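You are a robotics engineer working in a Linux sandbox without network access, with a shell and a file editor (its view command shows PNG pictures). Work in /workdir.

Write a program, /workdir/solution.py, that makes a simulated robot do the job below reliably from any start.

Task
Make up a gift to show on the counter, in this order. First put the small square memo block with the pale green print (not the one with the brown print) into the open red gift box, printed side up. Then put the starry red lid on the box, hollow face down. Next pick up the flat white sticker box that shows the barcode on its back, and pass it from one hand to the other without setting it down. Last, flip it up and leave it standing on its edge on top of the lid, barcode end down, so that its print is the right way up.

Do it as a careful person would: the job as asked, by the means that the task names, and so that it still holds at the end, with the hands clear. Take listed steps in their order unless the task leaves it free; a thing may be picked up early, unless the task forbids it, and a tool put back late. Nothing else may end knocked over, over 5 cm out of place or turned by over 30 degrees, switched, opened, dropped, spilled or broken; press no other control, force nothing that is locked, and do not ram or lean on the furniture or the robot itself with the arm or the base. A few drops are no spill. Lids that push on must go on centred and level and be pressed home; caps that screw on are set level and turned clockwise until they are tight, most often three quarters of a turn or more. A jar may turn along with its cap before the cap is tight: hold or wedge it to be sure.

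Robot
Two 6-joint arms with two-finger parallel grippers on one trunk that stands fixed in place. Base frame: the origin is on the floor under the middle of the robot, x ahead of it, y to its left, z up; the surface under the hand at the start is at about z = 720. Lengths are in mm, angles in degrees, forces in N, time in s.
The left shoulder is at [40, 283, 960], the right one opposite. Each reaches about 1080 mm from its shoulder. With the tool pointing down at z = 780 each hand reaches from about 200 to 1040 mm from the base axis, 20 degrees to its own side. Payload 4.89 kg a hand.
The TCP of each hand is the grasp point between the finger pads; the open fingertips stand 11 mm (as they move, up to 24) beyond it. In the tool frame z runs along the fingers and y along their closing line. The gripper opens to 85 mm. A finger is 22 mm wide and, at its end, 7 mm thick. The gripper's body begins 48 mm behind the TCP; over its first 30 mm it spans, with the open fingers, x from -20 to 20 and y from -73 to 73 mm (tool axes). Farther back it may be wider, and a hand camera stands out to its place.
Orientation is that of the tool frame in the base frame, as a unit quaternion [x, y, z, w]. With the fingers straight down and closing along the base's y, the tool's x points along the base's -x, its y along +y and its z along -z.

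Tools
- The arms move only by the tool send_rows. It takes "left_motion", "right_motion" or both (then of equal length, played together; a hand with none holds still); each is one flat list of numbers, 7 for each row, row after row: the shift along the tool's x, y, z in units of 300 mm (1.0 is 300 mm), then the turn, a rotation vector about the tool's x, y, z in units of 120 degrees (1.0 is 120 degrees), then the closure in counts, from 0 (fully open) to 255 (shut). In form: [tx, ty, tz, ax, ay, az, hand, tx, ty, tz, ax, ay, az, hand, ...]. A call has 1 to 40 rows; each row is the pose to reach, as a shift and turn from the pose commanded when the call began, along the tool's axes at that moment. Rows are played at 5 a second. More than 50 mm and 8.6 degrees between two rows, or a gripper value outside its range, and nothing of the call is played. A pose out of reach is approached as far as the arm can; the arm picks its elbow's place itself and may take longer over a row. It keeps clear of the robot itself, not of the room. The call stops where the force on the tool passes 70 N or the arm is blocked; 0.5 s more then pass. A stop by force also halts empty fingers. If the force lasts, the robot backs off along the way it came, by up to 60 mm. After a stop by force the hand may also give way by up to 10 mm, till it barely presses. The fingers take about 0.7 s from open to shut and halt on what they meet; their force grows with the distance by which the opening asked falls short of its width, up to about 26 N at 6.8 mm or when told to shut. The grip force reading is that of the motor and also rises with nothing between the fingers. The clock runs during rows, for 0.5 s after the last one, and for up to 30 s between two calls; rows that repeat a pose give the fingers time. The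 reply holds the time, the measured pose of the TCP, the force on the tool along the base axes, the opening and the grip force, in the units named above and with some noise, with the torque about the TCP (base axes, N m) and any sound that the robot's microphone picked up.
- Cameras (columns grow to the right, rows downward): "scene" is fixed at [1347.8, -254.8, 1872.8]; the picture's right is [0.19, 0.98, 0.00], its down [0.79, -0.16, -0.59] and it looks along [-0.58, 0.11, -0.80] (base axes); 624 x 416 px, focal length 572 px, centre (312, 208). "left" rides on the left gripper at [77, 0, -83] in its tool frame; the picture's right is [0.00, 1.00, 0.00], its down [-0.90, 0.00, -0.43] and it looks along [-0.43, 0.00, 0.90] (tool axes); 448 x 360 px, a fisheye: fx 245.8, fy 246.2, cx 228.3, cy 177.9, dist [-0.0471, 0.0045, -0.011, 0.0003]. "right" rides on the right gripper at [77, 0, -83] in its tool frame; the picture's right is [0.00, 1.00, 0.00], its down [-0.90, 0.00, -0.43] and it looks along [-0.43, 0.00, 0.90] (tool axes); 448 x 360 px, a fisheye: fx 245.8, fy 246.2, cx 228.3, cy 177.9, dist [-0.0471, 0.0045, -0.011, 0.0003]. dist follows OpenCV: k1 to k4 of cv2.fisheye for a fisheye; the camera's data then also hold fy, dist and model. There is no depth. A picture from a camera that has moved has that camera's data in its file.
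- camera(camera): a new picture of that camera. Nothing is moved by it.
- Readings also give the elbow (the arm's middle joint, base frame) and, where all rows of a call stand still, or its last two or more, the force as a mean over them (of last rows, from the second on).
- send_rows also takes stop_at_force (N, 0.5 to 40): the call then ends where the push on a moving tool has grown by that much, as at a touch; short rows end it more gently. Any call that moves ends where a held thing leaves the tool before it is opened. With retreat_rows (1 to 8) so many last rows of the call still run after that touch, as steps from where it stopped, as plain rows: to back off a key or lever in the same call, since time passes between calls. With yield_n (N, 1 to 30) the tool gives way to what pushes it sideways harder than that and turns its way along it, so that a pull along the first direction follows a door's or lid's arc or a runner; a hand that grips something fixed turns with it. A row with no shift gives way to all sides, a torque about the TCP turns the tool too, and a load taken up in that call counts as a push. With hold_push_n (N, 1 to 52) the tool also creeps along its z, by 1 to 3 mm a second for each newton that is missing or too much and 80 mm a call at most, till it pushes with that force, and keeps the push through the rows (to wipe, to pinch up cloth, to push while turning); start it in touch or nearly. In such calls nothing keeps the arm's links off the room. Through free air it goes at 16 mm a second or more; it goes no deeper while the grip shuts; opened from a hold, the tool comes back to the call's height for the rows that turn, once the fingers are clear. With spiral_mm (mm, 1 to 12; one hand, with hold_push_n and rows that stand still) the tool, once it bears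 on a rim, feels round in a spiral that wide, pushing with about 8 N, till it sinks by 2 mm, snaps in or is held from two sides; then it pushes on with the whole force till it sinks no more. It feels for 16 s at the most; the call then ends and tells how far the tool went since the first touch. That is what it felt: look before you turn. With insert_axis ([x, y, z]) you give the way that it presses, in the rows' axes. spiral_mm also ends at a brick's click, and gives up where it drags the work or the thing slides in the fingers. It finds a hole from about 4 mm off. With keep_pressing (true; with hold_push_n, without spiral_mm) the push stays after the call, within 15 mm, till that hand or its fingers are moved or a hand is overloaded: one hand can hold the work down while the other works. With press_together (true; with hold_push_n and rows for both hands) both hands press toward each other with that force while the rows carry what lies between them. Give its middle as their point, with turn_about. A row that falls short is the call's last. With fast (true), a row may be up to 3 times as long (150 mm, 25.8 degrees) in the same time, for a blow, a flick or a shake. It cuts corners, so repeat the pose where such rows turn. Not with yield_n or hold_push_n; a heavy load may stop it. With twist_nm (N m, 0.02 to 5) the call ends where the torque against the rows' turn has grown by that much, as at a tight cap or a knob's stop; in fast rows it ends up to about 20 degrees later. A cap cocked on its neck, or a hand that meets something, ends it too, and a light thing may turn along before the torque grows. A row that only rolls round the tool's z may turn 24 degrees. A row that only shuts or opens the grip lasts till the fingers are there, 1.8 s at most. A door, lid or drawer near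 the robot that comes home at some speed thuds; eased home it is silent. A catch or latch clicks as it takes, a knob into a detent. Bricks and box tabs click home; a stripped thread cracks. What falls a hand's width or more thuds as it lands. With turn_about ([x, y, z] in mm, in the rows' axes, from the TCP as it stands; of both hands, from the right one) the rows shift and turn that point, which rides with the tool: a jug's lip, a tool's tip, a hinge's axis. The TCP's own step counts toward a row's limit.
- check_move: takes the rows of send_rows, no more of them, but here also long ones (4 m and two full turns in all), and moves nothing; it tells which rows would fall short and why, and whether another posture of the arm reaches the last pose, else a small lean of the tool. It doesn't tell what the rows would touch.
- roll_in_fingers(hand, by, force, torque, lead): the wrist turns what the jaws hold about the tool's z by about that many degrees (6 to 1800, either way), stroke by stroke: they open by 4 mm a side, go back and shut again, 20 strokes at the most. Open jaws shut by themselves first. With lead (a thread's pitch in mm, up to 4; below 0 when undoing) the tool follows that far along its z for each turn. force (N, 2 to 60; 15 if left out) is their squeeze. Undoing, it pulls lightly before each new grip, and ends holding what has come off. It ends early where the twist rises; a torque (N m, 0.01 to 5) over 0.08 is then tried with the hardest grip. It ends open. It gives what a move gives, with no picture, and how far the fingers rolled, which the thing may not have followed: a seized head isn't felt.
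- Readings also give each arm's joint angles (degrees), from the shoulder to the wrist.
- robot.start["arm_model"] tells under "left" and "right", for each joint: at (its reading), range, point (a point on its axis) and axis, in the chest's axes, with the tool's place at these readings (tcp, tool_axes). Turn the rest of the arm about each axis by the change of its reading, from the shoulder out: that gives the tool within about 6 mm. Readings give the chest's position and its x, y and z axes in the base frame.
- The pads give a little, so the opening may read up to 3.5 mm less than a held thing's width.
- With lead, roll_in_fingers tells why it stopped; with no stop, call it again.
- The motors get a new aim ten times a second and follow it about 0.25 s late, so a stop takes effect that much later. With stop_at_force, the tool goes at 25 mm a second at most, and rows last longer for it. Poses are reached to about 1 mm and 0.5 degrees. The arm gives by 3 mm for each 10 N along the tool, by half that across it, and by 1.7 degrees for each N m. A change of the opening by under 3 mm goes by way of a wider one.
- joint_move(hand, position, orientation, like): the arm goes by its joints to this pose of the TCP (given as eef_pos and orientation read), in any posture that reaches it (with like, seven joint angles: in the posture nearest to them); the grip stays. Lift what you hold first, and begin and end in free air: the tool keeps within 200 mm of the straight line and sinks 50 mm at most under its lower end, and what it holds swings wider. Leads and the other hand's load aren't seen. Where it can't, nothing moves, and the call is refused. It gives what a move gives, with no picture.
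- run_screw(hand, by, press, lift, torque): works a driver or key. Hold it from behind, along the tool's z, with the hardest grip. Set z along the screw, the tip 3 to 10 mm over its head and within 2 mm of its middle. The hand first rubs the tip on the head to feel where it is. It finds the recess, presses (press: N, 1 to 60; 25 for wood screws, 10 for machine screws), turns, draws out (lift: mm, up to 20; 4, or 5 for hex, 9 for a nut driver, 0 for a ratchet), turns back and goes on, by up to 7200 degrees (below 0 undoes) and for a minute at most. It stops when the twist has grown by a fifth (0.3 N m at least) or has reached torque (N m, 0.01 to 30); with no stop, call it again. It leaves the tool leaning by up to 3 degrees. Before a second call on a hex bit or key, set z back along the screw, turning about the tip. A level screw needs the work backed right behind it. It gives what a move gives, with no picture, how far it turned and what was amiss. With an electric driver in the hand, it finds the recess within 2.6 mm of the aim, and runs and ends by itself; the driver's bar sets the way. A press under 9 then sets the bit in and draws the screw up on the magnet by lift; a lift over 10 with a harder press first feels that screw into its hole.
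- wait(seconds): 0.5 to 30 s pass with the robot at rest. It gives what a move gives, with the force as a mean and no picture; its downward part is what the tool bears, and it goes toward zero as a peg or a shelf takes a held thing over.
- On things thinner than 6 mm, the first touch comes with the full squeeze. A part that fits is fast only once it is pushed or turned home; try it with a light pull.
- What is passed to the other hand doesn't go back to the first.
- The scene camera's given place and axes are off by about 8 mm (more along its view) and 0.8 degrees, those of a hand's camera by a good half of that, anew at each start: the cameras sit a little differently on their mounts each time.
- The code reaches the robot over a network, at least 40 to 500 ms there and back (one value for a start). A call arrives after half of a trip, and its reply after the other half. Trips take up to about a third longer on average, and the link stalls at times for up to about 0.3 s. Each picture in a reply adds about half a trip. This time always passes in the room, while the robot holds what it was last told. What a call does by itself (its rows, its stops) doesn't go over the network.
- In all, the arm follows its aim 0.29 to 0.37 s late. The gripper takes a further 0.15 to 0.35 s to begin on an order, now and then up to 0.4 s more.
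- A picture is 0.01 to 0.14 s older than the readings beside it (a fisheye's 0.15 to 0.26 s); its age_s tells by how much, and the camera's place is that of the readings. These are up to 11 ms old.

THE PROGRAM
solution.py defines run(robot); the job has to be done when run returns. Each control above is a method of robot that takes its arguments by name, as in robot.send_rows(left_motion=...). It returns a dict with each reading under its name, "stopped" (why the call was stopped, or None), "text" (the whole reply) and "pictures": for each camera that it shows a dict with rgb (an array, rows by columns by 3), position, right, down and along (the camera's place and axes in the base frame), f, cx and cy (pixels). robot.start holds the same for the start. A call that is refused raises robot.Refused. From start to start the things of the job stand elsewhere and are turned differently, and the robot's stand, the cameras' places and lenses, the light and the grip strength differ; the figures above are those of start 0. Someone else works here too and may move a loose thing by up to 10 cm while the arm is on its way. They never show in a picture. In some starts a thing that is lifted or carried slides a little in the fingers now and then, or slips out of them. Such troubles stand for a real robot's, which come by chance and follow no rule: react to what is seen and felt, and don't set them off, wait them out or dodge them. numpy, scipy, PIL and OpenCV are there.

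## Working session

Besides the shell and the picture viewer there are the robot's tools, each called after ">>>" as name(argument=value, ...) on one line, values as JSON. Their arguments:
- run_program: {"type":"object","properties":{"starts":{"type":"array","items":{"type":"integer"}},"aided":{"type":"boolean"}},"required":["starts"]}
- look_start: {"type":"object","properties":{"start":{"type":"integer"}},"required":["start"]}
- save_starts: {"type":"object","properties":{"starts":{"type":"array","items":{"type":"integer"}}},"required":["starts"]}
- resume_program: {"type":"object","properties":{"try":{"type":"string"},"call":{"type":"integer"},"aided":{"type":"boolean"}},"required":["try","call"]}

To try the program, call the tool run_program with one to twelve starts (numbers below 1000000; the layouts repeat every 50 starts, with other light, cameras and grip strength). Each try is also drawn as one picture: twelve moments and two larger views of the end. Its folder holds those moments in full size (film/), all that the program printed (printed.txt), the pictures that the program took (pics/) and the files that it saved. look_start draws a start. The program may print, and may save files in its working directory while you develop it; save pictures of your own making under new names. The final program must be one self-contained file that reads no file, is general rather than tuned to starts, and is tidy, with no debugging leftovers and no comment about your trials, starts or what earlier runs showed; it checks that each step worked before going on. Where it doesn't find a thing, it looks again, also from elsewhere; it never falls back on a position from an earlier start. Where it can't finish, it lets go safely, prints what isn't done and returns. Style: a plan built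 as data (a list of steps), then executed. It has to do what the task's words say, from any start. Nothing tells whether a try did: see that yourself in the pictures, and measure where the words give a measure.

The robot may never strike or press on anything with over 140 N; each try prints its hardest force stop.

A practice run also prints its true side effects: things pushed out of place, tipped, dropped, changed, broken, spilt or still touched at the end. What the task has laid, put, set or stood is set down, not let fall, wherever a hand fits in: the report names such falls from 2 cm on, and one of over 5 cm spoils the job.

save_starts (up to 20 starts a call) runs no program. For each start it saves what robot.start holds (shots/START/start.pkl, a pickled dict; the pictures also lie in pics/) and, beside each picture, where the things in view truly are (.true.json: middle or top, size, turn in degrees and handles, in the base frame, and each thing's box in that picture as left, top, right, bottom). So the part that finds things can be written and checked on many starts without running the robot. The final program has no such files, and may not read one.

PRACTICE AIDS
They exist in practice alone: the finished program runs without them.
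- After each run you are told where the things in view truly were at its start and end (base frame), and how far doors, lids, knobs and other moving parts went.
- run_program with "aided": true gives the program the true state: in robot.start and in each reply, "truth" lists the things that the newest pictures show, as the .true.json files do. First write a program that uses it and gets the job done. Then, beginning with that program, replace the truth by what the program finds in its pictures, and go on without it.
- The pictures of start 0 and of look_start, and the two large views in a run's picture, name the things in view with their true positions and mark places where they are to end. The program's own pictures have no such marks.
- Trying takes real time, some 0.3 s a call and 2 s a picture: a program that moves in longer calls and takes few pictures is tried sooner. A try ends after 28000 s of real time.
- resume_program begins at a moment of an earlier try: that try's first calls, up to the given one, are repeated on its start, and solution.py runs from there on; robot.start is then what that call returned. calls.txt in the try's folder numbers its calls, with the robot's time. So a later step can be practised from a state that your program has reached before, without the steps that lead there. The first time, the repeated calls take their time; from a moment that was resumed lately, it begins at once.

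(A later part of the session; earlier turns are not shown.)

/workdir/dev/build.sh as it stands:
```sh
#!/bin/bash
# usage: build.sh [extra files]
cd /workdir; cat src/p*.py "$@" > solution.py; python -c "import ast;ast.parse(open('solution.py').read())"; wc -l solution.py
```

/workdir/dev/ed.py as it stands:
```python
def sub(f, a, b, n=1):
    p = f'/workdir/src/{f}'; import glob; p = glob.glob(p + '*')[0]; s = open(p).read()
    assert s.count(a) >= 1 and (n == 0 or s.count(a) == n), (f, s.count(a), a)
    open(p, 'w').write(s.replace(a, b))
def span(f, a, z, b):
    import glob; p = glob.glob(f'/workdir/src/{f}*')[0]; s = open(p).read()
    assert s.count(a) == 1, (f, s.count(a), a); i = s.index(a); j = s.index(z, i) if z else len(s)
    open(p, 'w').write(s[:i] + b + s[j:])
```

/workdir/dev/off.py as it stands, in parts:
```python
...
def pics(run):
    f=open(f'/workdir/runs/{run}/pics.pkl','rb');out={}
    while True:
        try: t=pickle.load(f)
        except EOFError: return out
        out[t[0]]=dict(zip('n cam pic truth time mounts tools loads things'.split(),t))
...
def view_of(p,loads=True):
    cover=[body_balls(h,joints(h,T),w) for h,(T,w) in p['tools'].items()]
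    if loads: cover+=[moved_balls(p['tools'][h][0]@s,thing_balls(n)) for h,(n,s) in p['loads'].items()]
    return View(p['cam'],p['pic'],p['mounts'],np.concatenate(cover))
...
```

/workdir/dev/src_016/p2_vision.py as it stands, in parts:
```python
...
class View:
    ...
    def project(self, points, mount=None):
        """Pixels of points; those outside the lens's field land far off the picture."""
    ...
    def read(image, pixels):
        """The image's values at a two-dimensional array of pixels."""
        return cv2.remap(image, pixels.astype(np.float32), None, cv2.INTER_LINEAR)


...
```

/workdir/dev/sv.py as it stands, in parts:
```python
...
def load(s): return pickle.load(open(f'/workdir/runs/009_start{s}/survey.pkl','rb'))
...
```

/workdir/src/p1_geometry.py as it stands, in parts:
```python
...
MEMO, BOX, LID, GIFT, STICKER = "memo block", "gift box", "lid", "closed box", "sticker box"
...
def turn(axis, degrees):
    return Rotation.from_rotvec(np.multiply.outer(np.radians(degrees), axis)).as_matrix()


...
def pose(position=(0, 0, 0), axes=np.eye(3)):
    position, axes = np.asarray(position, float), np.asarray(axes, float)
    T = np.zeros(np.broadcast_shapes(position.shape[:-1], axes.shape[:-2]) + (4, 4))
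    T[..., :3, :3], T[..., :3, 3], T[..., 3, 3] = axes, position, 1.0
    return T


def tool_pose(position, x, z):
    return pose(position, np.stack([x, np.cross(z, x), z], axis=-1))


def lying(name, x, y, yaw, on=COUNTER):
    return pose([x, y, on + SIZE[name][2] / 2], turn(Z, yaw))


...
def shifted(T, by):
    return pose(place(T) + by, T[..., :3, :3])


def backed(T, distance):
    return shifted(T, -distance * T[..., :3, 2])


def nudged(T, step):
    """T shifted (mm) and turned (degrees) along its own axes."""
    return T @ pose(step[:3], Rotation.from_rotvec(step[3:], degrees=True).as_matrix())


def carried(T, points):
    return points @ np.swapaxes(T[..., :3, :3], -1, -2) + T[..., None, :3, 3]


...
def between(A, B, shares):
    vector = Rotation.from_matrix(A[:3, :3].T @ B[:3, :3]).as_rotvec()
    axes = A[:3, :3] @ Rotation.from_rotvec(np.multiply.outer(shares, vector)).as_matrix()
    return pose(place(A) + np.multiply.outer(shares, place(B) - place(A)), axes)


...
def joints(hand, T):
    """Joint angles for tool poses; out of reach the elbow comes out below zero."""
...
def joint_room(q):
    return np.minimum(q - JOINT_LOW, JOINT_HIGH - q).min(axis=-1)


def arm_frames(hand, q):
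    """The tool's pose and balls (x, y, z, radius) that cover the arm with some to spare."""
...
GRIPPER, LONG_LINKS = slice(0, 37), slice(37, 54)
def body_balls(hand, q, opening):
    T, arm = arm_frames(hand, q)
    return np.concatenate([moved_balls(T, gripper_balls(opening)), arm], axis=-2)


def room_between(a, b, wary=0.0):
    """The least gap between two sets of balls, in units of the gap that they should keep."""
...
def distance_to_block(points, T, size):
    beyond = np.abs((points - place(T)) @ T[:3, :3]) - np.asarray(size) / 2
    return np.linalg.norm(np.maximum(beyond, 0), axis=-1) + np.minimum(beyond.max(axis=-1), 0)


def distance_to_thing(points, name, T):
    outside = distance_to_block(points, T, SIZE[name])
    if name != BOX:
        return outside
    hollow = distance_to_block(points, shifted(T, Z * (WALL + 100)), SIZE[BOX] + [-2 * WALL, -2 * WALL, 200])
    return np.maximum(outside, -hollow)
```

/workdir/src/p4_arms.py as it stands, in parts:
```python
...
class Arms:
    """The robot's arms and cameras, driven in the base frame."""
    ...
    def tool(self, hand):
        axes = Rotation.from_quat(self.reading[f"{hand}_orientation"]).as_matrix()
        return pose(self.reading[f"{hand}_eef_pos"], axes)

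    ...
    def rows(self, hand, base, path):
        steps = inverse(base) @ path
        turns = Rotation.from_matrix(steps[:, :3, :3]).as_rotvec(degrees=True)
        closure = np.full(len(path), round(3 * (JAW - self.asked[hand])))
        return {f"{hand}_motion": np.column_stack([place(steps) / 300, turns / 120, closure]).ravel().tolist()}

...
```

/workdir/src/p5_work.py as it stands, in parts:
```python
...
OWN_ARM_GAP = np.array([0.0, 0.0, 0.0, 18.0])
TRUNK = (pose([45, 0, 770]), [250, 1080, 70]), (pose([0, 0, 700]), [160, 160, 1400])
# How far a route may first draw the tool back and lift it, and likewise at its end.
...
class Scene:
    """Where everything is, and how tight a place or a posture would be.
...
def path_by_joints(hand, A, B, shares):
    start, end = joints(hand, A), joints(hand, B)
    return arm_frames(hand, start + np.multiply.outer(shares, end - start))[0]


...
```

```bash
cd /workdir && export OMP_NUM_THREADS=1 OPENBLAS_NUM_THREADS=1 && cat > /tmp/bd.py <<'E'
exec(open('/workdir/dev/off.py').read())
np.set_printoptions(suppress=True,linewidth=220,precision=1)
class NoC:
    def distance(s,p): return np.full(p.shape[:-1],500.)
def breakdown(S,hand,T,opening,without=()):
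    q=joints(hand,T);B=body_balls(hand,q,np.array(opening));c,r=B[:,:3],B[:,3]
    out={'q':q.round(),'jroom':joint_room(q).round(1)}
    for n,b in zip(('cnt','bar','col'),((nudged(S.edge,[500,0,-500,0,0,0]),[1000,3000,1000]),*TRUNK)):
        g=distance_to_block(c,*b)-r;room=g/(1+r/2);i=room.argmin();out[n]=(int(i),round(g[i]),round(room[i],2))
    for n,t in S.things.items():
        if n in without: continue
        g=distance_to_thing(c,n,t)-r-ARM_WOBBLE*(r>30);room=g/(1+r/2);i=room.argmin();out[n]=(int(i),round(g[i],1),round(room[i],2))
    out['own']=round(float(room_between(B[GRIPPER]+OWN_ARM_GAP,B[LONG_LINKS])),2)
    out['clut']=round(float((S.clutter.distance(c)-r).min()))
    return out
E
cat > /tmp/t15.py <<'E'
exec(open('/tmp/bd.py').read())
for e,hand,y,g,z in ((560,'right',313,(-42,-53.5),(.707,.707)),(560,'right',313,(-59,-42),(.707,.707)),(510,'left',382,(-59,42),(.707,-.707)),(510,'left',178,(-42,-53.5),(.259,.966))):
    S=Scene({},pose([e,0,720]),NoC());z=np.r_[z,0]
    for flip in (1,-1):
        T=lying(STICKER,e+OVER_EDGE,y,0)@tool_pose(np.r_[g,0],flip*np.cross(Z,z),z)
        for b in (0,65):
            print(e,hand,y,g,flip,b,breakdown(S,hand,backed(T,b),44.))
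E
python /tmp/t15.py
```

```text
560 right 313 (-42, -53.5) 1 0 {'q': array([ 46.,  86.,  71., 247.,  91.,  90.]), 'jroom': np.float64(11.3), 'cnt': (0, -1, np.float64(-0.23)), 'bar': (37, 87, np.float64(2.49)), 'col': (40, 17, np.float64(0.48)), 'own': 2.33, 'clut': 426}
560 right 313 (-42, -53.5) 1 65 {'q': array([ 46.,  83.,  83., 256.,  91.,  90.]), 'jroom': np.float64(1.6), 'cnt': (54, 75, np.float64(2.71)), 'bar': (37, 87, np.float64(2.49)), 'col': (40, 17, np.float64(0.47)), 'own': 2.12, 'clut': 426}
560 right 313 (-42, -53.5) -1 0 {'q': array([ 46.,  86.,  71., 247.,  91., -90.]), 'jroom': np.float64(11.3), 'cnt': (3, -1, np.float64(-0.23)), 'bar': (37, 87, np.float64(2.49)), 'col': (40, 17, np.float64(0.48)), 'own': 2.33, 'clut': 426}
560 right 313 (-42, -53.5) -1 65 {'q': array([ 46.,  83.,  83., 256.,  91., -90.]), 'jroom': np.float64(1.6), 'cnt': (54, 75, np.float64(2.71)), 'bar': (37, 87, np.float64(2.49)), 'col': (40, 17, np.float64(0.47)), 'own': 2.12, 'clut': 426}
560 right 313 (-59, -42) 1 0 {'q': array([ 48.,  86.,  70., 246.,  93.,  90.]), 'jroom': np.float64(11.5), 'cnt': (54, 42, np.float64(1.53)), 'bar': (37, 87, np.float64(2.49)), 'col': (40, 8, np.float64(0.24)), 'own': 2.25, 'clut': 426}
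560 right 313 (-59, -42) 1 65 {'q': array([ 48.,  83.,  83., 256.,  93.,  90.]), 'jroom': np.float64(1.9), 'cnt': (54, 87, np.float64(3.18)), 'bar': (62, 66, np.float64(2.42)), 'col': (40, 7, np.float64(0.21)), 'own': 2.03, 'clut': 426}
560 right 313 (-59, -42) -1 0 {'q': array([ 48.,  86.,  70., 246.,  93., -90.]), 'jroom': np.float64(11.5), 'cnt': (54, 42, np.float64(1.53)), 'bar': (37, 87, np.float64(2.49)), 'col': (40, 8, np.float64(0.24)), 'own': 2.25, 'clut': 426}
560 right 313 (-59, -42) -1 65 {'q': array([ 48.,  83.,  83., 256.,  93., -90.]), 'jroom': np.float64(1.9), 'cnt': (54, 87, np.float64(3.18)), 'bar': (62, 66, np.float64(2.42)), 'col': (40, 7, np.float64(0.21)), 'own': 2.03, 'clut': 426}
510 left 382 (-59, 42) 1 0 {'q': array([-63.,  53., 138., 101.,  18.,  90.]), 'jroom': np.float64(-2.2), 'cnt': (36, 32, np.float64(2.87)), 'bar': (55, 59, np.float64(2.15)), 'col': (37, 227, np.float64(6.49)), 'own': 4.37, 'clut': 426}
510 left 382 (-59, 42) 1 65 {'q': array([-76.,  53., 138., 102.,  31.,  90.]), 'jroom': np.float64(10.7), 'cnt': (64, 153, np.float64(5.56)), 'bar': (56, 69, np.float64(2.49)), 'col': (37, 258, np.float64(7.38)), 'own': 4.21, 'clut': 426}
510 left 382 (-59, 42) -1 0 {'q': array([-63.,  53., 138., 101.,  18., -90.]), 'jroom': np.float64(-2.2), 'cnt': (32, 73, np.float64(3.46)), 'bar': (55, 59, np.float64(2.15)), 'col': (37, 227, np.float64(6.49)), 'own': 4.37, 'clut': 426}
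510 left 382 (-59, 42) -1 65 {'q': array([-76.,  53., 138., 102.,  31., -90.]), 'jroom': np.float64(10.7), 'cnt': (64, 153, np.float64(5.56)), 'bar': (56, 69, np.float64(2.49)), 'col': (37, 258, np.float64(7.38)), 'own': 4.21, 'clut': 426}
510 left 178 (-42, -53.5) 1 0 {'q': array([ 43.,  65.,  76.,  52., 152.,  90.]), 'jroom': np.float64(8.3), 'cnt': (34, -8, np.float64(-0.76)), 'bar': (37, 87, np.float64(2.49)), 'col': (40, 29, np.float64(0.83)), 'own': 0.2, 'clut': 426}
510 left 178 (-42, -53.5) 1 65 {'q': array([ 48.,  70.,  66.,  45., 147.,  90.]), 'jroom': np.float64(13.2), 'cnt': (34, 6, np.float64(0.52)), 'bar': (37, 87, np.float64(2.49)), 'col': (40, 11, np.float64(0.31)), 'own': 0.35, 'clut': 426}
510 left 178 (-42, -53.5) -1 0 {'q': array([ 43.,  65.,  76.,  52., 152., -90.]), 'jroom': np.float64(8.3), 'cnt': (36, -11, np.float64(-1.0)), 'bar': (37, 87, np.float64(2.49)), 'col': (40, 29, np.float64(0.83)), 'own': 0.2, 'clut': 426}
510 left 178 (-42, -53.5) -1 65 {'q': array([ 48.,  70.,  66.,  45., 147., -90.]), 'jroom': np.float64(13.2), 'cnt': (36, -11, np.float64(-1.0)), 'bar': (37, 87, np.float64(2.49)), 'col': (40, 11, np.float64(0.31)), 'own': 0.35, 'clut': 426}
```

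```bash
cd /workdir && export OMP_NUM_THREADS=1 OPENBLAS_NUM_THREADS=1 && python - <<'E'
import pickle
d=pickle.load(open('shots/0/start.pkl','rb'))
m=d['arm_model']
for h in ('left','right'):
    print(h,{k:v for k,v in m[h].items() if k!='joints'})
    for j in m[h].get('joints',[]): print('   ',j)
E
ls runs | tail -20; ls runs/016_start13 runs/016_start13/film | head -40; cat dev/e7.py
```

```text
left {'at': [8.18, 18.96, 0.0, 95.39, 114.35, 90.0, 8.17], 'range': [[-170.0, 170.0], [-95.0, 112.0], [0.0, 0.0], [2.0, 164.0], [-66.0, 273.0], [-170.0, 170.0], [-175.0, 175.0]], 'point': [[60.0, 420.0, 0.0], [40.4, 283.4, 0.0], [40.4, 283.4, 0.0], [195.7, 393.4, 401.9], [549.2, 342.6, 240.4], [531.1, 216.9, 240.4], [630.1, 202.7, 140.4]], 'axis': [[0.0, 0.0, -1.0], [0.1423, 0.9898, 0.0], [0.0, 0.0, 0.0], [0.1423, 0.9898, 0.0], [-0.1423, -0.9898, 0.0], [0.9898, -0.1423, 0.0001], [-0.0001, 0.0001, 1.0]], 'slides': [False, False, False, False, False, False, False], 'tcp': [630.1, 202.7, -1.7], 'tool_axes': [[-1.0, 0.0002, -0.0001], [0.0002, 1.0, -0.0001], [0.0001, -0.0001, -1.0]]}
right {'at': [6.11, 16.86, 0.0, 95.31, 112.17, 90.0, 6.12], 'range': [[-170.0, 170.0], [-95.0, 112.0], [0.0, 0.0], [2.0, 164.0], [-66.0, 273.0], [-170.0, 170.0], [-175.0, 175.0]], 'point': [[60.0, -420.0, 0.0], [45.3, -282.8, 0.0], [45.3, -282.8, 0.0], [181.8, -399.9, 406.7], [542.8, -361.3, 258.8], [529.3, -235.0, 258.8], [628.7, -224.3, 158.8]], 'axis': [[0.0, 0.0, 1.0], [-0.1065, 0.9943, 0.0], [0.0, 0.0, 0.0], [-0.1065, 0.9943, 0.0], [0.1065, -0.9943, 0.0], [-0.9943, -0.1065, -0.0001], [0.0001, 0.0, -1.0]], 'slides': [False, False, False, False, False, False, False], 'tcp': [628.7, -224.3, 16.8], 'tool_axes': [[-1.0, 0.0002, -0.0001], [0.0002, 1.0, 0.0], [0.0001, 0.0, -1.0]]}
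014_start15
014_start2
014_start3
015_start1
015_start10
015_start3
015_start4
015_start5
015_start7
015_start8
015_start9
016_start11
016_start12
016_start13
016_start14
016_start16
016_start17
016_start18
016_start19
017_start6
runs/016_start13:
calls.txt
film
film.png
log.txt
pics
pics.pkl
printed.txt
rows.txt
scene.pkl
solution.py

runs/016_start13/film:
00_0s.png
01_24s.png
02_86s.png
03_105s.png
04_136s.png
05_186s.png
06_264s.png
07_325s.png
08_396s.png
09_466s.png
10_577s.png
11_612s.png
import pickle
def run(robot):
    A=Arms(robot);rng=np.random.default_rng(0);out=[]
    q0={h:joints(h,A.tool(h)) for h in HANDS}
    def gaps(ql,qr):
        a,b=arm_frames('left',ql)[1],arm_frames('right',qr)[1]
        return (np.linalg.norm(a[...,:,None,:3]-b[...,None,:,:3],axis=-1)-a[...,:,None,3]-b[...,None,:,3]).min(axis=(-1,-2))
    s=np.linspace(0,1,300)
    while len(out)<60:
        T={h:pose(rng.uniform([500,-200,800],[850,200,1000]),turn(Z,rng.uniform(0,360))@turn(Y,rng.uniform(0,90))@turn(Z,rng.uniform(0,360))@DOWN) for h in HANDS}
        q={h:joints(h,T[h]) for h in HANDS}
        if min(joint_room(q[h]) for h in HANDS)<10: continue
        Q={h:q0[h]+np.outer(s,q[h]-q0[h]) for h in HANDS};g=gaps(Q['left'],Q['right'])
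        if g.min()>-25: continue
        idx=[int(np.argmax(g<v)) for v in range(80,-25,-5)]
        if idx[0]<20: continue
        idx=list(np.linspace(0,idx[0],10).astype(int)[1:-1])+idx
        m={}
        for h in HANDS:
            st=inverse(A.tool(h))@arm_frames(h,Q[h][idx])[0]
            m[h+'_motion']=np.column_stack([place(st)/300,Rotation.from_matrix(st[:,:3,:3]).as_rotvec(degrees=True)/120,np.zeros(len(idx))]).ravel().tolist()
        try: r=robot.check_move(**m);t=r['text']
        except robot.Refused as e: t='REF '+str(e)
        out.append((Q['left'][idx],Q['right'][idx],g[idx],t))
    pickle.dump(out,open('chk.pkl','wb'))
```

View /workdir/runs/016_start13/film/09_466s.png

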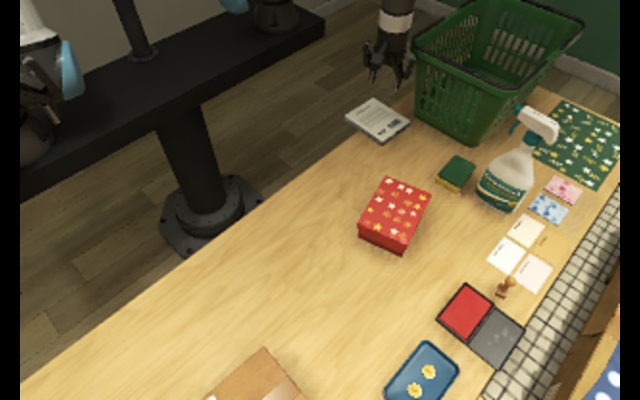

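View /workdir/runs/016_start13/film.png

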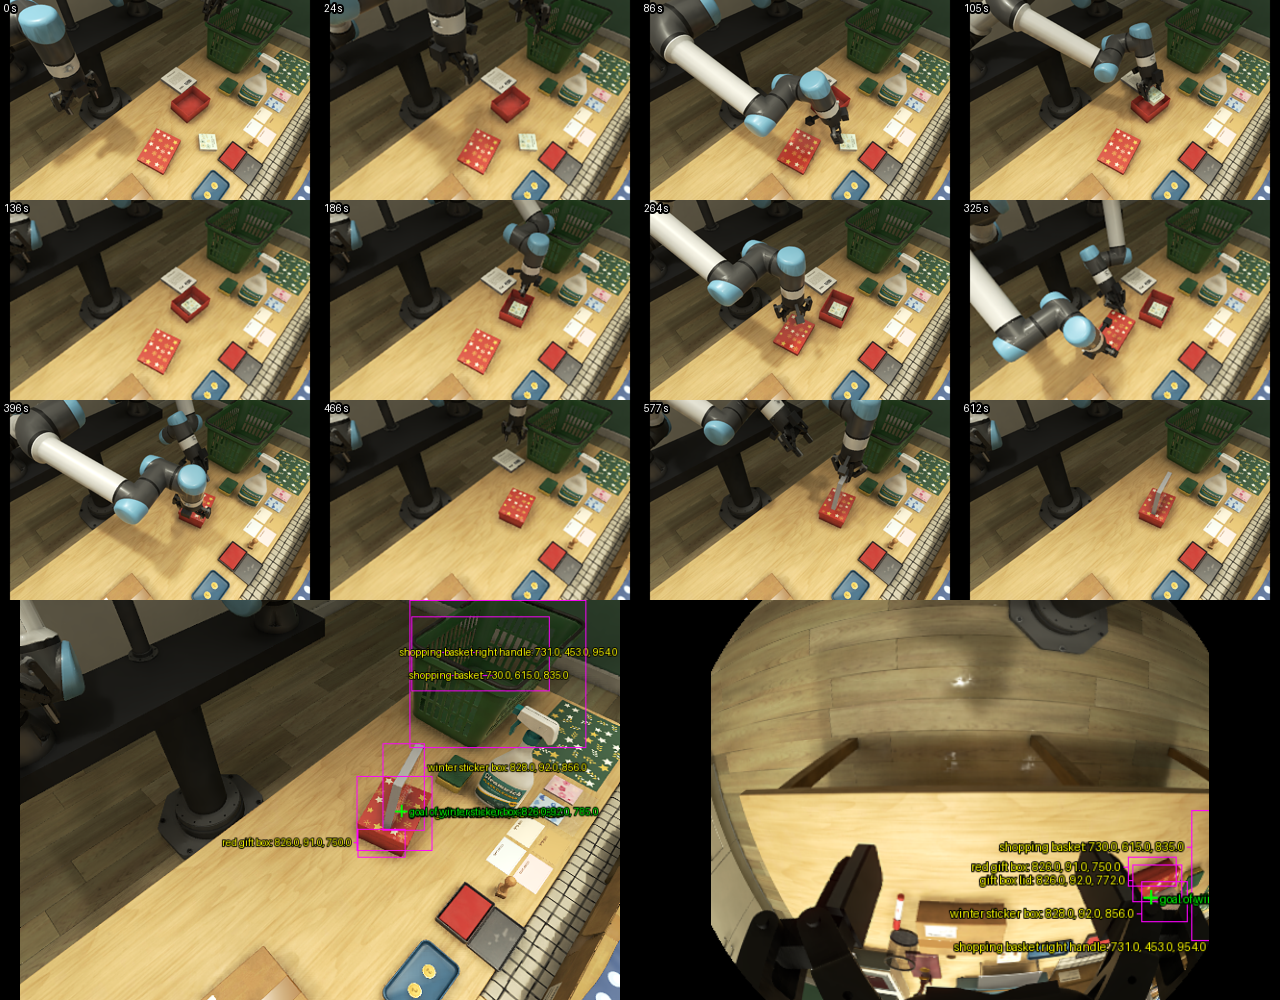

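```bash
cd /workdir && export OMP_NUM_THREADS=1 OPENBLAS_NUM_THREADS=1 && cat > /tmp/t16.py <<'E'
exec(open('/workdir/dev/off.py').read())
P=pics('016_start13');ks=[k for k,p in P.items() if p['cam']=='scene']
p=P[ks[0]];v=view_of(p)
im=cv2.resize(np.uint8(255*(v.rgb[...,::-1]/255)**0.5),None,fx=3,fy=3)
def box(T,size,col):
    c=np.array(list(product((-.5,.5),repeat=3)))*size
    for a in c:
        for b in c:
            if (a!=b).sum()==1: cv2.polylines(im,[np.int32((v.project(carried(T,np.linspace(a,b,12)))+.5)*3)],False,col,1)
box(*TRUNK[0],(0,255,0));box(pose([0,0,370]),[160,160,740],(0,255,255));box(pose([0,0,1000]),[60,60,400],(0,0,255))
cv2.imwrite('dev/v.png',im[:750,:1300])
E
python /tmp/t16.py
```

```text
(no output)
```

View /workdir/dev/v.png

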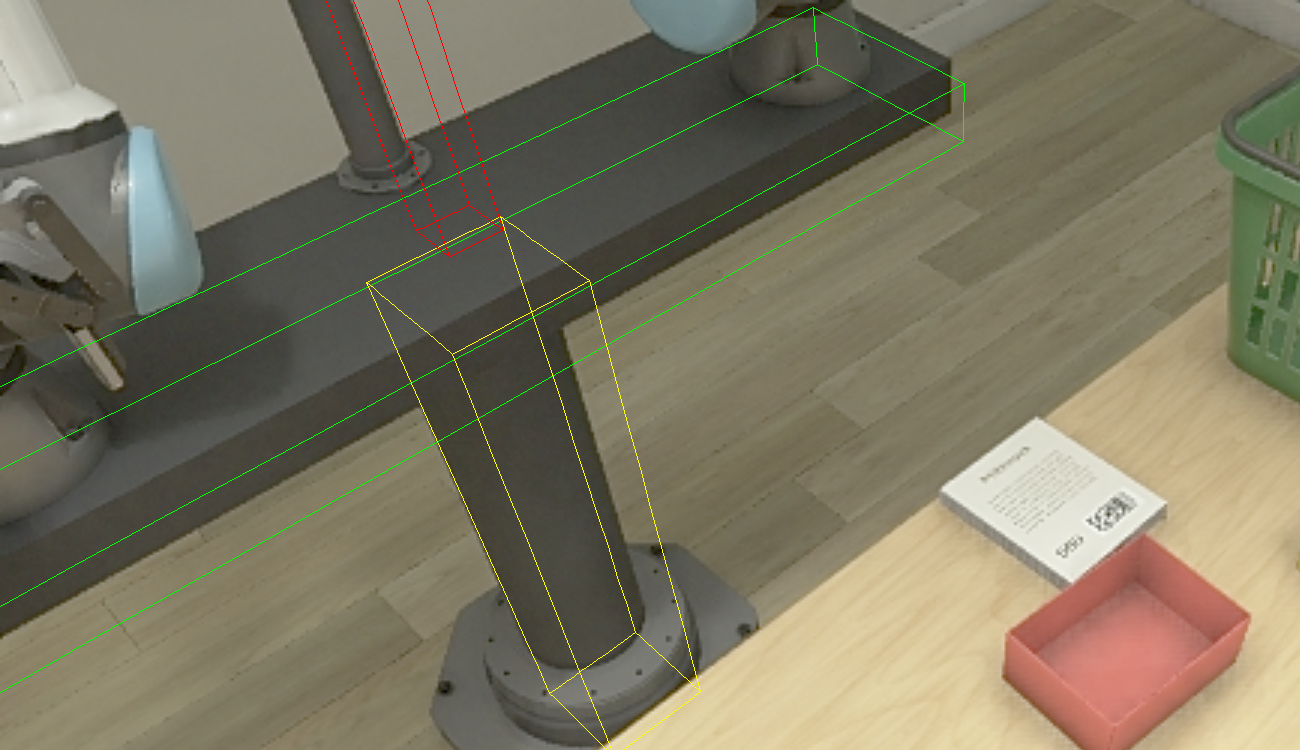

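```bash
cd /workdir && export OMP_NUM_THREADS=1 OPENBLAS_NUM_THREADS=1 && python - <<'E'
exec(open('/workdir/dev/ed.py').read())
sub('p5',"TRUNK = (pose([45, 0, 770]), [250, 1080, 70]), (pose([0, 0, 700]), [160, 160, 1400])",
"TRUNK = [(pose([10, 0, 770]), [320, 1080, 70]), (pose([0, 0, 370]), [160, 160, 740]), (pose([-110, 0, 1100]), [70, 70, 600])]")
E
cat > /tmp/t17.py <<'E'
exec(open('/tmp/bd.py').read())
for e in (510,560,610):
  S=Scene({},pose([e,0,720]),NoC())
  for hand,sl in (('right',(30,35,40,45,50,55,60)),('left',(-60,-45,-30,60,67,75))):
    for s in sl:
      z=turn(Z,s)@X;line=[]
      for y in (130,180,230,280,330,380):
        T=lying(STICKER,e+OVER_EDGE,y,0)@tool_pose(np.r_[-59,-42*np.sign(s),0],np.cross(Z,z)*np.sign(s),z)
        a,b=(breakdown(S,hand,backed(T,k),44.) for k in (0,60))
        line.append(f"[p{a['q'][3]:.0f}/{b['q'][3]:.0f} t{a['q'][4]:.0f} c{a['cnt'][1]}#{a['cnt'][0]} b{min(a['bar'][1],b['bar'][1])} o{a['own']:.1f}]")
      print(e,hand,s,' '.join(line))
E
python /tmp/t17.py
```

```text
510 right 30 [p271/278 t105 c87#54 b-31 o1.0] [p264/271 t109 c78#54 b-31 o1.1] [p257/264 t113 c72#54 b-31 o1.1] [p250/257 t116 c67#54 b-31 o1.2] [p242/249 t119 c63#54 b-31 o1.2] [p234/242 t121 c60#54 b-31 o1.3]
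510 right 35 [p272/281 t97 c81#54 b-16 o1.4] [p266/274 t101 c72#54 b-16 o1.4] [p259/266 t105 c65#54 b-16 o1.4] [p252/259 t109 c59#54 b-16 o1.4] [p245/252 t112 c55#54 b-16 o1.5] [p237/245 t114 c51#54 b-16 o1.6]
510 right 40 [p273/283 t89 c74#54 b1 o1.7] [p267/275 t94 c64#54 b1 o1.7] [p260/268 t98 c56#54 b1 o1.7] [p253/261 t102 c50#54 b1 o1.7] [p246/254 t105 c45#54 b1 o1.8] [p239/247 t107 c41#54 b1 o1.8]
510 right 45 [p274/284 t81 c67#54 b20 o2.0] [p268/277 t86 c55#54 b20 o2.0] [p261/270 t91 c46#54 b20 o2.0] [p255/263 t94 c39#54 b20 o2.0] [p248/256 t98 c34#54 b20 o2.0] [p240/249 t100 c29#54 b20 o2.1]
510 right 50 [p275/284 t73 c58#54 b41 o2.3] [p268/278 t78 c45#54 b41 o2.3] [p262/271 t83 c36#54 b41 o2.3] [p255/264 t87 c28#54 b41 o2.3] [p249/258 t91 c22#54 b41 o2.3] [p241/251 t94 c17#54 b41 o2.3]
510 right 55 [p274/284 t65 c48#54 b63 o2.6] [p268/278 t71 c34#54 b63 o2.6] [p262/271 t76 c24#54 b63 o2.6] [p256/265 t80 c15#54 b63 o2.6] [p249/258 t83 c9#54 b63 o2.6] [p242/251 t87 c3#54 b63 o2.6]
510 right 60 [p274/283 t57 c36#54 b87 o2.9] [p268/277 t63 c22#54 b87 o2.8] [p262/271 t68 c11#54 b87 o2.8] [p256/265 t72 c2#54 b87 o2.8] [p249/259 t76 c-5#54 b87 o2.8] [p242/252 t80 c-11#54 b87 o2.8]
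510 left -60 [p-65/109 t10 c51#32 b20 o3.8] [p-65/107 t0 c51#32 b22 o3.8] [p101/104 t9 c51#32 b40 o4.4] [p98/99 t16 c51#32 b67 o4.4] [p95/94 t23 c51#32 b87 o4.3] [p90/88 t28 c51#32 b87 o4.2]
510 left -45 [p-57/-46 t31 c73#32 b20 o3.3] [p-55/127 t18 c73#32 b-29 o3.3] [p-55/124 t6 c73#32 b-29 o3.4] [p111/117 t4 c73#32 b-8 o4.4] [p107/109 t12 c73#32 b25 o4.4] [p101/102 t18 c73#32 b58 o4.4]
510 left -30 [p-55/-40 t58 c100#49 b-31 o2.4] [p-50/-34 t43 c134#43 b-31 o2.7] [p-47/155 t27 c121#43 b-31 o2.8] [p-47/148 t12 c123#43 b-31 o2.9] [p-49/134 t2 c147#43 b-31 o3.1] [p115/122 t6 c89#32 b-8 o4.4]
510 left 60 [p56/51 t161 c64#54 b87 o-0.2] [p61/57 t164 c66#54 b87 o-0.5] [p67/63 t168 c51#32 b87 o-0.6] [p72/69 t173 c51#32 b87 o-0.8] [p77/74 t178 c51#32 b87 o-0.9] [p275/80 t176 c38#54 b87 o-3.1]
510 left 67 [p52/47 t155 c40#32 b87 o0.1] [p58/53 t158 c40#32 b87 o-0.1] [p64/59 t162 c40#32 b87 o-0.3] [p69/65 t166 c40#32 b87 o-0.6] [p74/70 t171 c40#32 b87 o-0.8] [p79/75 t177 c40#32 b87 o-0.9]
510 left 75 [p49/42 t148 c6#34 b87 o0.3] [p55/49 t152 c6#34 b87 o0.2] [p60/55 t155 c6#34 b87 o0.1] [p65/60 t159 c6#34 b87 o-0.2] [p70/66 t164 c6#34 b87 o-0.4] [p74/70 t169 c6#34 b87 o-0.7]
560 right 30 [p267/275 t100 c96#54 b19 o1.4] [p260/268 t105 c87#54 b19 o1.4] [p254/261 t108 c79#54 b19 o1.4] [p247/254 t112 c74#54 b19 o1.4] [p239/247 t115 c69#54 b19 o1.5] [p231/239 t117 c65#54 b19 o1.5]
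560 right 35 [p268/277 t92 c90#54 b34 o1.7] [p262/270 t97 c80#54 b34 o1.7] [p255/263 t101 c72#54 b34 o1.7] [p249/257 t105 c66#54 b34 o1.7] [p241/250 t108 c61#54 b34 o1.7] [p233/242 t110 c56#54 b34 o1.8]
560 right 40 [p269/278 t84 c83#54 b51 o2.0] [p263/272 t90 c72#54 b51 o2.0] [p257/265 t94 c64#54 b51 o2.0] [p250/258 t98 c57#54 b51 o2.0] [p243/252 t101 c51#54 b51 o2.0] [p235/244 t104 c46#54 b51 o2.0]
560 right 45 [p269/279 t77 c75#54 b87 o2.3] [p264/273 t82 c64#54 b87 o2.3] [p257/266 t87 c54#54 b87 o2.3] [p251/260 t90 c46#54 b87 o2.2] [p244/253 t94 c40#54 b87 o2.3] [p237/246 t97 c35#54 b78 o2.3]
560 right 50 [p269/279 t69 c66#54 b87 o2.6] [p264/273 t74 c54#54 b87 o2.6] [p258/267 t79 c43#54 b87 o2.5] [p252/261 t83 c35#54 b87 o2.5] [p245/254 t87 c28#54 b87 o2.5] [p238/247 t90 c23#54 b84 o2.6]
560 right 55 [p269/278 t61 c55#54 b87 o2.9] [p264/273 t67 c42#54 b87 o2.8] [p258/267 t72 c31#54 b87 o2.8] [p252/261 t76 c23#54 b87 o2.8] [p245/255 t80 c15#54 b87 o2.8] [p238/248 t83 c9#54 b87 o2.8]
560 right 60 [p268/277 t54 c43#54 b87 o3.1] [p263/272 t60 c30#54 b87 o3.1] [p257/266 t65 c19#54 b87 o3.0] [p252/261 t69 c9#54 b87 o3.0] [p245/254 t73 c1#54 b87 o3.0] [p238/248 t76 c-5#54 b87 o3.0]
560 left -60 [p-74/-69 t13 c51#32 b87 o3.7] [p-74/97 t5 c51#32 b87 o3.8] [p92/95 t3 c51#32 b87 o4.4] [p90/92 t10 c51#32 b87 o4.4] [p88/88 t16 c51#32 b87 o4.4] [p84/83 t21 c51#32 b87 o4.3]
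560 left -45 [p-67/-57 t33 c73#32 b87 o3.3] [p-65/-57 t23 c73#32 b52 o3.6] [p-65/110 t13 c73#32 b8 o3.8] [p-67/106 t4 c73#32 b29 o3.9] [p98/101 t3 c73#32 b58 o4.4] [p94/95 t9 c73#32 b87 o4.4]
560 left -30 [p-63/-51 t58 c89#32 b19 o2.4] [p-60/-47 t46 c89#32 b19 o2.9] [p-58/-46 t34 c89#32 b18 o3.3] [p-58/-48 t23 c89#32 b19 o3.3] [p-59/118 t13 c89#32 b-16 o3.5] [p-63/111 t5 c89#32 b18 o3.7]
560 left 60 [p52/48 t164 c66#54 b87 o-0.5] [p58/54 t168 c51#32 b87 o-0.6] [p63/60 t172 c51#32 b87 o-0.8] [p68/65 t176 c51#32 b87 o-0.9] [p264/70 t179 c32#54 b87 o-2.9] [p269/75 t173 c45#54 b87 o-2.8]
560 left 67 [p49/43 t158 c40#32 b87 o-0.1] [p54/50 t161 c40#32 b87 o-0.3] [p60/56 t165 c40#32 b87 o-0.5] [p65/61 t169 c40#32 b87 o-0.7] [p69/66 t174 c40#32 b87 o-0.8] [p74/71 t180 c40#32 b87 o-0.9]
560 left 75 [p45/38 t151 c6#34 b87 o0.2] [p50/45 t155 c6#34 b87 o0.1] [p56/51 t158 c6#34 b87 o-0.1] [p61/56 t162 c6#34 b87 o-0.3] [p65/61 t167 c6#34 b87 o-0.6] [p69/66 t172 c6#34 b87 o-0.8]
610 right 30 [p262/271 t96 c104#54 b87 o1.8] [p256/264 t101 c94#54 b87 o1.7] [p250/258 t105 c86#54 b87 o1.7] [p243/251 t108 c80#54 b87 o1.7] [p236/244 t111 c75#54 b75 o1.7] [p227/236 t114 c71#54 b34 o1.6]
610 right 35 [p263/272 t89 c98#54 b87 o2.0] [p258/266 t93 c88#54 b87 o2.0] [p251/260 t97 c79#54 b87 o1.9] [p245/253 t101 c72#54 b87 o1.9] [p237/246 t104 c67#54 b84 o2.0] [p229/239 t107 c62#54 b46 o1.9]
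610 right 40 [p264/273 t81 c91#54 b87 o2.3] [p258/267 t86 c80#54 b87 o2.3] [p252/261 t90 c71#54 b87 o2.2] [p246/255 t94 c63#54 b87 o2.2] [p239/248 t97 c57#54 b87 o2.2] [p231/241 t100 c52#54 b56 o2.2]
610 right 45 [p264/273 t73 c83#54 b87 o2.6] [p259/268 t79 c71#54 b87 o2.5] [p253/262 t83 c61#54 b87 o2.5] [p247/256 t87 c53#54 b87 o2.5] [p240/249 t90 c46#54 b87 o2.5] [p232/242 t93 c41#54 b65 o2.4]
610 right 50 [p264/273 t66 c73#54 b87 o2.9] [p259/268 t71 c61#54 b87 o2.8] [p253/262 t76 c50#54 b87 o2.8] [p247/256 t80 c42#54 b87 o2.7] [p240/250 t83 c35#54 b87 o2.7] [p233/243 t87 c29#54 b73 o2.7]
610 right 55 [p263/272 t59 c62#54 b87 o3.1] [p258/267 t64 c49#54 b87 o3.0] [p253/262 t69 c38#54 b87 o3.0] [p247/256 t73 c29#54 b87 o3.0] [p241/250 t77 c22#54 b87 o3.0] [p233/244 t80 c15#54 b80 o2.9]
610 right 60 [p262/271 t52 c50#54 b87 o3.3] [p258/266 t57 c36#54 b87 o3.3] [p252/261 t62 c25#54 b87 o3.2] [p247/256 t66 c16#54 b87 o3.2] [p240/250 t70 c8#54 b87 o3.2] [p233/244 t73 c1#54 b77 o3.2]
610 left -60 [p278/283 t16 c51#32 b87 o3.7] [p278/89 t8 c51#32 b87 o3.8] [p277/87 t1 c51#32 b87 o3.8] [p83/85 t5 c51#32 b87 o4.4] [p81/81 t11 c51#32 b87 o4.4] [p78/78 t16 c51#32 b87 o4.4]
610 left -45 [p285/-67 t35 c73#32 b87 o3.3] [p-74/-66 t26 c73#32 b87 o3.5] [p-74/-68 t18 c73#32 b87 o3.7] [p285/97 t10 c73#32 b87 o3.8] [p283/93 t3 c73#32 b87 o3.8] [p87/89 t2 c73#32 b87 o4.5]
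610 left -30 [p-72/-61 t59 c89#32 b87 o2.5] [p-69/-58 t49 c89#32 b87 o2.8] [p-67/-57 t39 c89#32 b58 o3.1] [p-67/-58 t29 c89#32 b51 o3.4] [p-69/-61 t21 c89#32 b63 o3.6] [p-71/-65 t14 c89#32 b87 o3.7]
610 left 60 [p48/44 t167 c51#32 b87 o-0.6] [p54/50 t171 c51#32 b87 o-0.8] [p59/56 t175 c51#32 b87 o-0.8] [p64/61 t179 c51#32 b87 o-0.9] [p258/66 t176 c38#54 b87 o-2.5] [p263/261 t171 c51#54 b87 o-2.6]
610 left 67 [p44/39 t161 c40#32 b87 o-0.3] [p50/46 t164 c40#32 b87 o-0.5] [p55/52 t168 c40#32 b87 o-0.6] [p60/57 t172 c40#32 b87 o-0.8] [p64/62 t177 c40#32 b87 o-0.9] [p259/66 t178 c24#54 b87 o-2.6]
610 left 75 [p40/33 t154 c6#34 b87 o0.1] [p46/40 t157 c6#34 b87 o-0.0] [p51/46 t161 c6#34 b87 o-0.3] [p56/52 t165 c6#34 b87 o-0.5] [p60/57 t169 c6#34 b87 o-0.7] [p64/61 t174 c6#34 b87 o-0.8]
```

```bash
cd /workdir && export OMP_NUM_THREADS=1 OPENBLAS_NUM_THREADS=1 && cat > dev/e8.py <<'E'


def run(robot):
    import re
    A=Arms(robot);f=open('out.txt','w')
    def chk(h,P):
        r=robot.check_move(**A.rows(h,A.tool(h),P));return r['text']
    def sweep(h,qa,j,vals):
        q0=joints(h,A.tool(h));Q=[q0+(np.array(qa)-q0)*s for s in np.linspace(0,1,21)[1:]]
        for v in vals:
            q=np.array(qa,float);q[j]=v;Q.append(q)
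        t=chk(h,arm_frames(h,np.array(Q))[0]);f.write(f'{h} {qa} j{j} {list(vals)}\n   {t[:600]}\n')
    sweep('right',[30,70,80,245,90,-90],3,range(246,286,2))
    sweep('right',[10,30,90,0,90,0],3,range(-38,-78,-2))
    sweep('right',[10,30,90,120,90,140],5,range(146,186,2))
    sweep('right',[10,30,90,120,40,0],4,range(38,-42,-4))
    sweep('right',[10,20,120,140,90,0],2,range(132,172,2))
    # pinches
    h='right'
    for e in (510,):
        for y in (230,260,290,330):
            for s in (40,45,50):
                z=turn(Z,s)@X;T=lying(STICKER,e+OVER_EDGE,y,0)@tool_pose(np.r_[-59,-42,0],-np.cross(Z,z),z)
                a=shifted(backed(T,65),150*Z)
                P=np.concatenate([path_by_joints(h,A.tool(h),a,np.linspace(0,1,25)[1:]),between(a,backed(T,65),np.linspace(0,1,7)[1:]),between(backed(T,65),T,np.linspace(0,1,7)[1:])])
                f.write(f'{e} {y} {s} {joints(h,P[[23,29,35]]).round().tolist()}\n   {chk(h,P)[:400]}\n')
    f.close()
E
dev/build.sh dev/e8.py
```

```text
2151 solution.py
```

>>> run_program(starts=[6], aided=true)

```text
start 6: the program ran to its end; ended at 1 s after 17 calls; force stops 0; side effects: none; picture: runs/018_start6/film.png
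truly, at the start (base frame, mm): memo block middle [789.0, 192.0, 731.0], turned -28.0 degrees; red gift box top [637.0, 111.0, 721.0], turned 94.0 degrees; gift box lid middle [651.0, -222.0, 730.0], turned -105.0 degrees; red gift box middle [637.0, 111.0, 750.0], turned 94.0 degrees; winter sticker box middle [591.0, 280.0, 729.0], turned -90.0 degrees; shopping basket right handle middle [681.0, 553.0, 954.0], turned to 90.0 degrees (shut 90.0, open -12.0); spray bottle trigger middle [878.0, 425.0, 945.0], turned to -0.0 degrees (shut 0.0, open 20.0); parcel middle [860.0, -320.0, 755.0], turned -93.0 degrees; sponge middle [805.0, 420.0, 736.0]; shopping basket middle [680.0, 715.0, 835.0], turned -90.0 degrees
truly, at the end (base frame, mm): memo block middle [789.0, 192.0, 731.0], turned -28.0 degrees; red gift box top [637.0, 111.0, 721.0], turned 94.0 degrees; gift box lid middle [651.0, -222.0, 730.0], turned -105.0 degrees; red gift box middle [637.0, 111.0, 750.0], turned 94.0 degrees; winter sticker box middle [591.0, 280.0, 729.0], turned -90.0 degrees; shopping basket right handle middle [681.0, 553.0, 954.0], turned to 90.0 degrees (shut 90.0, open -12.0); spray bottle trigger middle [878.0, 425.0, 945.0], turned to -0.0 degrees (shut 0.0, open 20.0); parcel middle [860.0, -320.0, 755.0], turned -93.0 degrees; sponge middle [805.0, 420.0, 736.0]; shopping basket middle [680.0, 715.0, 835.0], turned -90.0 degrees
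truly, parts that move: shopping basket right handle turns from 90 (shut) to -12 (open) degrees: 90 at the start, 90 to 90 on the way, 90 at the end; spray bottle trigger turns from 0 (shut) to 20 (open) degrees: -0 at the start, -0 to -0 on the way, -0 at the end
```

```bash
cd /workdir && cat runs/018_start6/out.txt | cut -c1-520
```

```text
right [30, 70, 80, 245, 90, -90] j3 [246, 248, 250, 252, 254, 256, 258, 260, 262, 264, 266, 268, 270, 272, 274, 276, 278, 280, 282, 284]
   right hand would fall short: row 35, 36, 37, 38, 39, 40 (row 35: joint 4 at its end (1 is at the shoulder); short by 5.0 mm and 1.0 degrees; another posture of the arm reaches the last pose)
right [10, 30, 90, 0, 90, 0] j3 [-38, -40, -42, -44, -46, -48, -50, -52, -54, -56, -58, -60, -62, -64, -66, -68, -70, -72, -74, -76]
   right hand would fall short: row 33, 36, 37, 38, 39, 40 (row 33: joint 3 at its end (1 is at the shoulder); short by 8.0 mm and 293.0 degrees; no clear posture reaches the last pose from here; it does with the tool turned by [14.0, 3.0, -4.0] degrees about the base axes)
right [10, 30, 90, 120, 90, 140] j5 [146, 148, 150, 152, 154, 156, 158, 160, 162, 164, 166, 168, 170, 172, 174, 176, 178, 180, 182, 184]
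   right hand would fall short: row 38, 39, 40 (row 38: joint 6 at its end (1 is at the shoulder); short by 2.0 mm and 4.0 degrees; another posture of the arm reaches the last pose)
right [10, 30, 90, 120, 40, 0] j4 [38, 34, 30, 26, 22, 18, 14, 10, 6, 2, -2, -6, -10, -14, -18, -22, -26, -30, -34, -38]
   every row is in reach
right [10, 20, 120, 140, 90, 0] j2 [132, 134, 136, 138, 140, 142, 144, 146, 148, 150, 152, 154, 156, 158, 160, 162, 164, 166, 168, 170]
   right hand would fall short: row 33, 34, 35, 36, 37, 38, 39, 40 (row 33: the arm would meet the robot's body; short by 26.0 mm and 2.0 degrees; no clear posture reaches the last pose from here)
510 230 40 [[49.0, 61.0, 111.0, 262.0, 99.0, -90.0], [49.0, 82.0, 97.0, 269.0, 99.0, -90.0], [48.0, 83.0, 88.0, 260.0, 98.0, -90.0]]
   every row is in reach
510 230 45 [[46.0, 61.0, 113.0, 263.0, 91.0, -90.0], [46.0, 82.0, 99.0, 271.0, 91.0, -90.0], [46.0, 82.0, 89.0, 261.0, 91.0, -90.0]]
   every row is in reach
510 230 50 [[42.0, 61.0, 114.0, 264.0, 82.0, -90.0], [42.0, 82.0, 100.0, 272.0, 82.0, -90.0], [43.0, 82.0, 90.0, 262.0, 83.0, -90.0]]
   every row is in reach
510 260 40 [[52.0, 62.0, 106.0, 258.0, 102.0, -90.0], [52.0, 82.0, 93.0, 265.0, 102.0, -90.0], [50.0, 83.0, 83.0, 256.0, 100.0, -90.0]]
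   every row is in reach
510 260 45 [[48.0, 61.0, 108.0, 260.0, 93.0, -90.0], [48.0, 82.0, 95.0, 267.0, 93.0, -90.0], [48.0, 83.0, 84.0, 257.0, 93.0, -90.0]]
   every row is in reach
510 260 50 [[45.0, 61.0, 110.0, 261.0, 85.0, -90.0], [45.0, 82.0, 96.0, 268.0, 85.0, -90.0], [46.0, 83.0, 85.0, 258.0, 86.0, -90.0]]
   every row is in reach
510 290 40 [[54.0, 63.0, 102.0, 254.0, 104.0, -90.0], [54.0, 82.0, 88.0, 261.0, 104.0, -90.0], [52.0, 84.0, 78.0, 252.0, 102.0, -90.0]]
   every row is in reach
510 290 45 [[51.0, 62.0, 104.0, 256.0, 96.0, -90.0], [51.0, 82.0, 90.0, 262.0, 96.0, -90.0], [50.0, 84.0, 79.0, 253.0, 95.0, -90.0]]
   every row is in reach
510 290 50 [[48.0, 62.0, 105.0, 257.0, 88.0, -90.0], [48.0, 82.0, 92.0, 264.0, 88.0, -90.0], [48.0, 84.0, 80.0, 254.0, 88.0, -90.0]]
   every row is in reach
510 330 40 [[57.0, 64.0, 95.0, 249.0, 107.0, -90.0], [57.0, 84.0, 81.0, 255.0, 107.0, -90.0], [55.0, 86.0, 70.0, 246.0, 105.0, -90.0]]
   every row is in reach
510 330 45 [[54.0, 64.0, 97.0, 251.0, 99.0, -90.0], [54.0, 83.0, 84.0, 257.0, 99.0, -90.0], [53.0, 86.0, 72.0, 248.0, 98.0, -90.0]]
   every row is in reach
510 330 50 [[51.0, 63.0, 99.0, 252.0, 91.0, -90.0], [51.0, 83.0, 85.0, 258.0, 91.0, -90.0], [51.0, 85.0, 73.0, 249.0, 91.0, -90.0]]
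   every row is in reach
```

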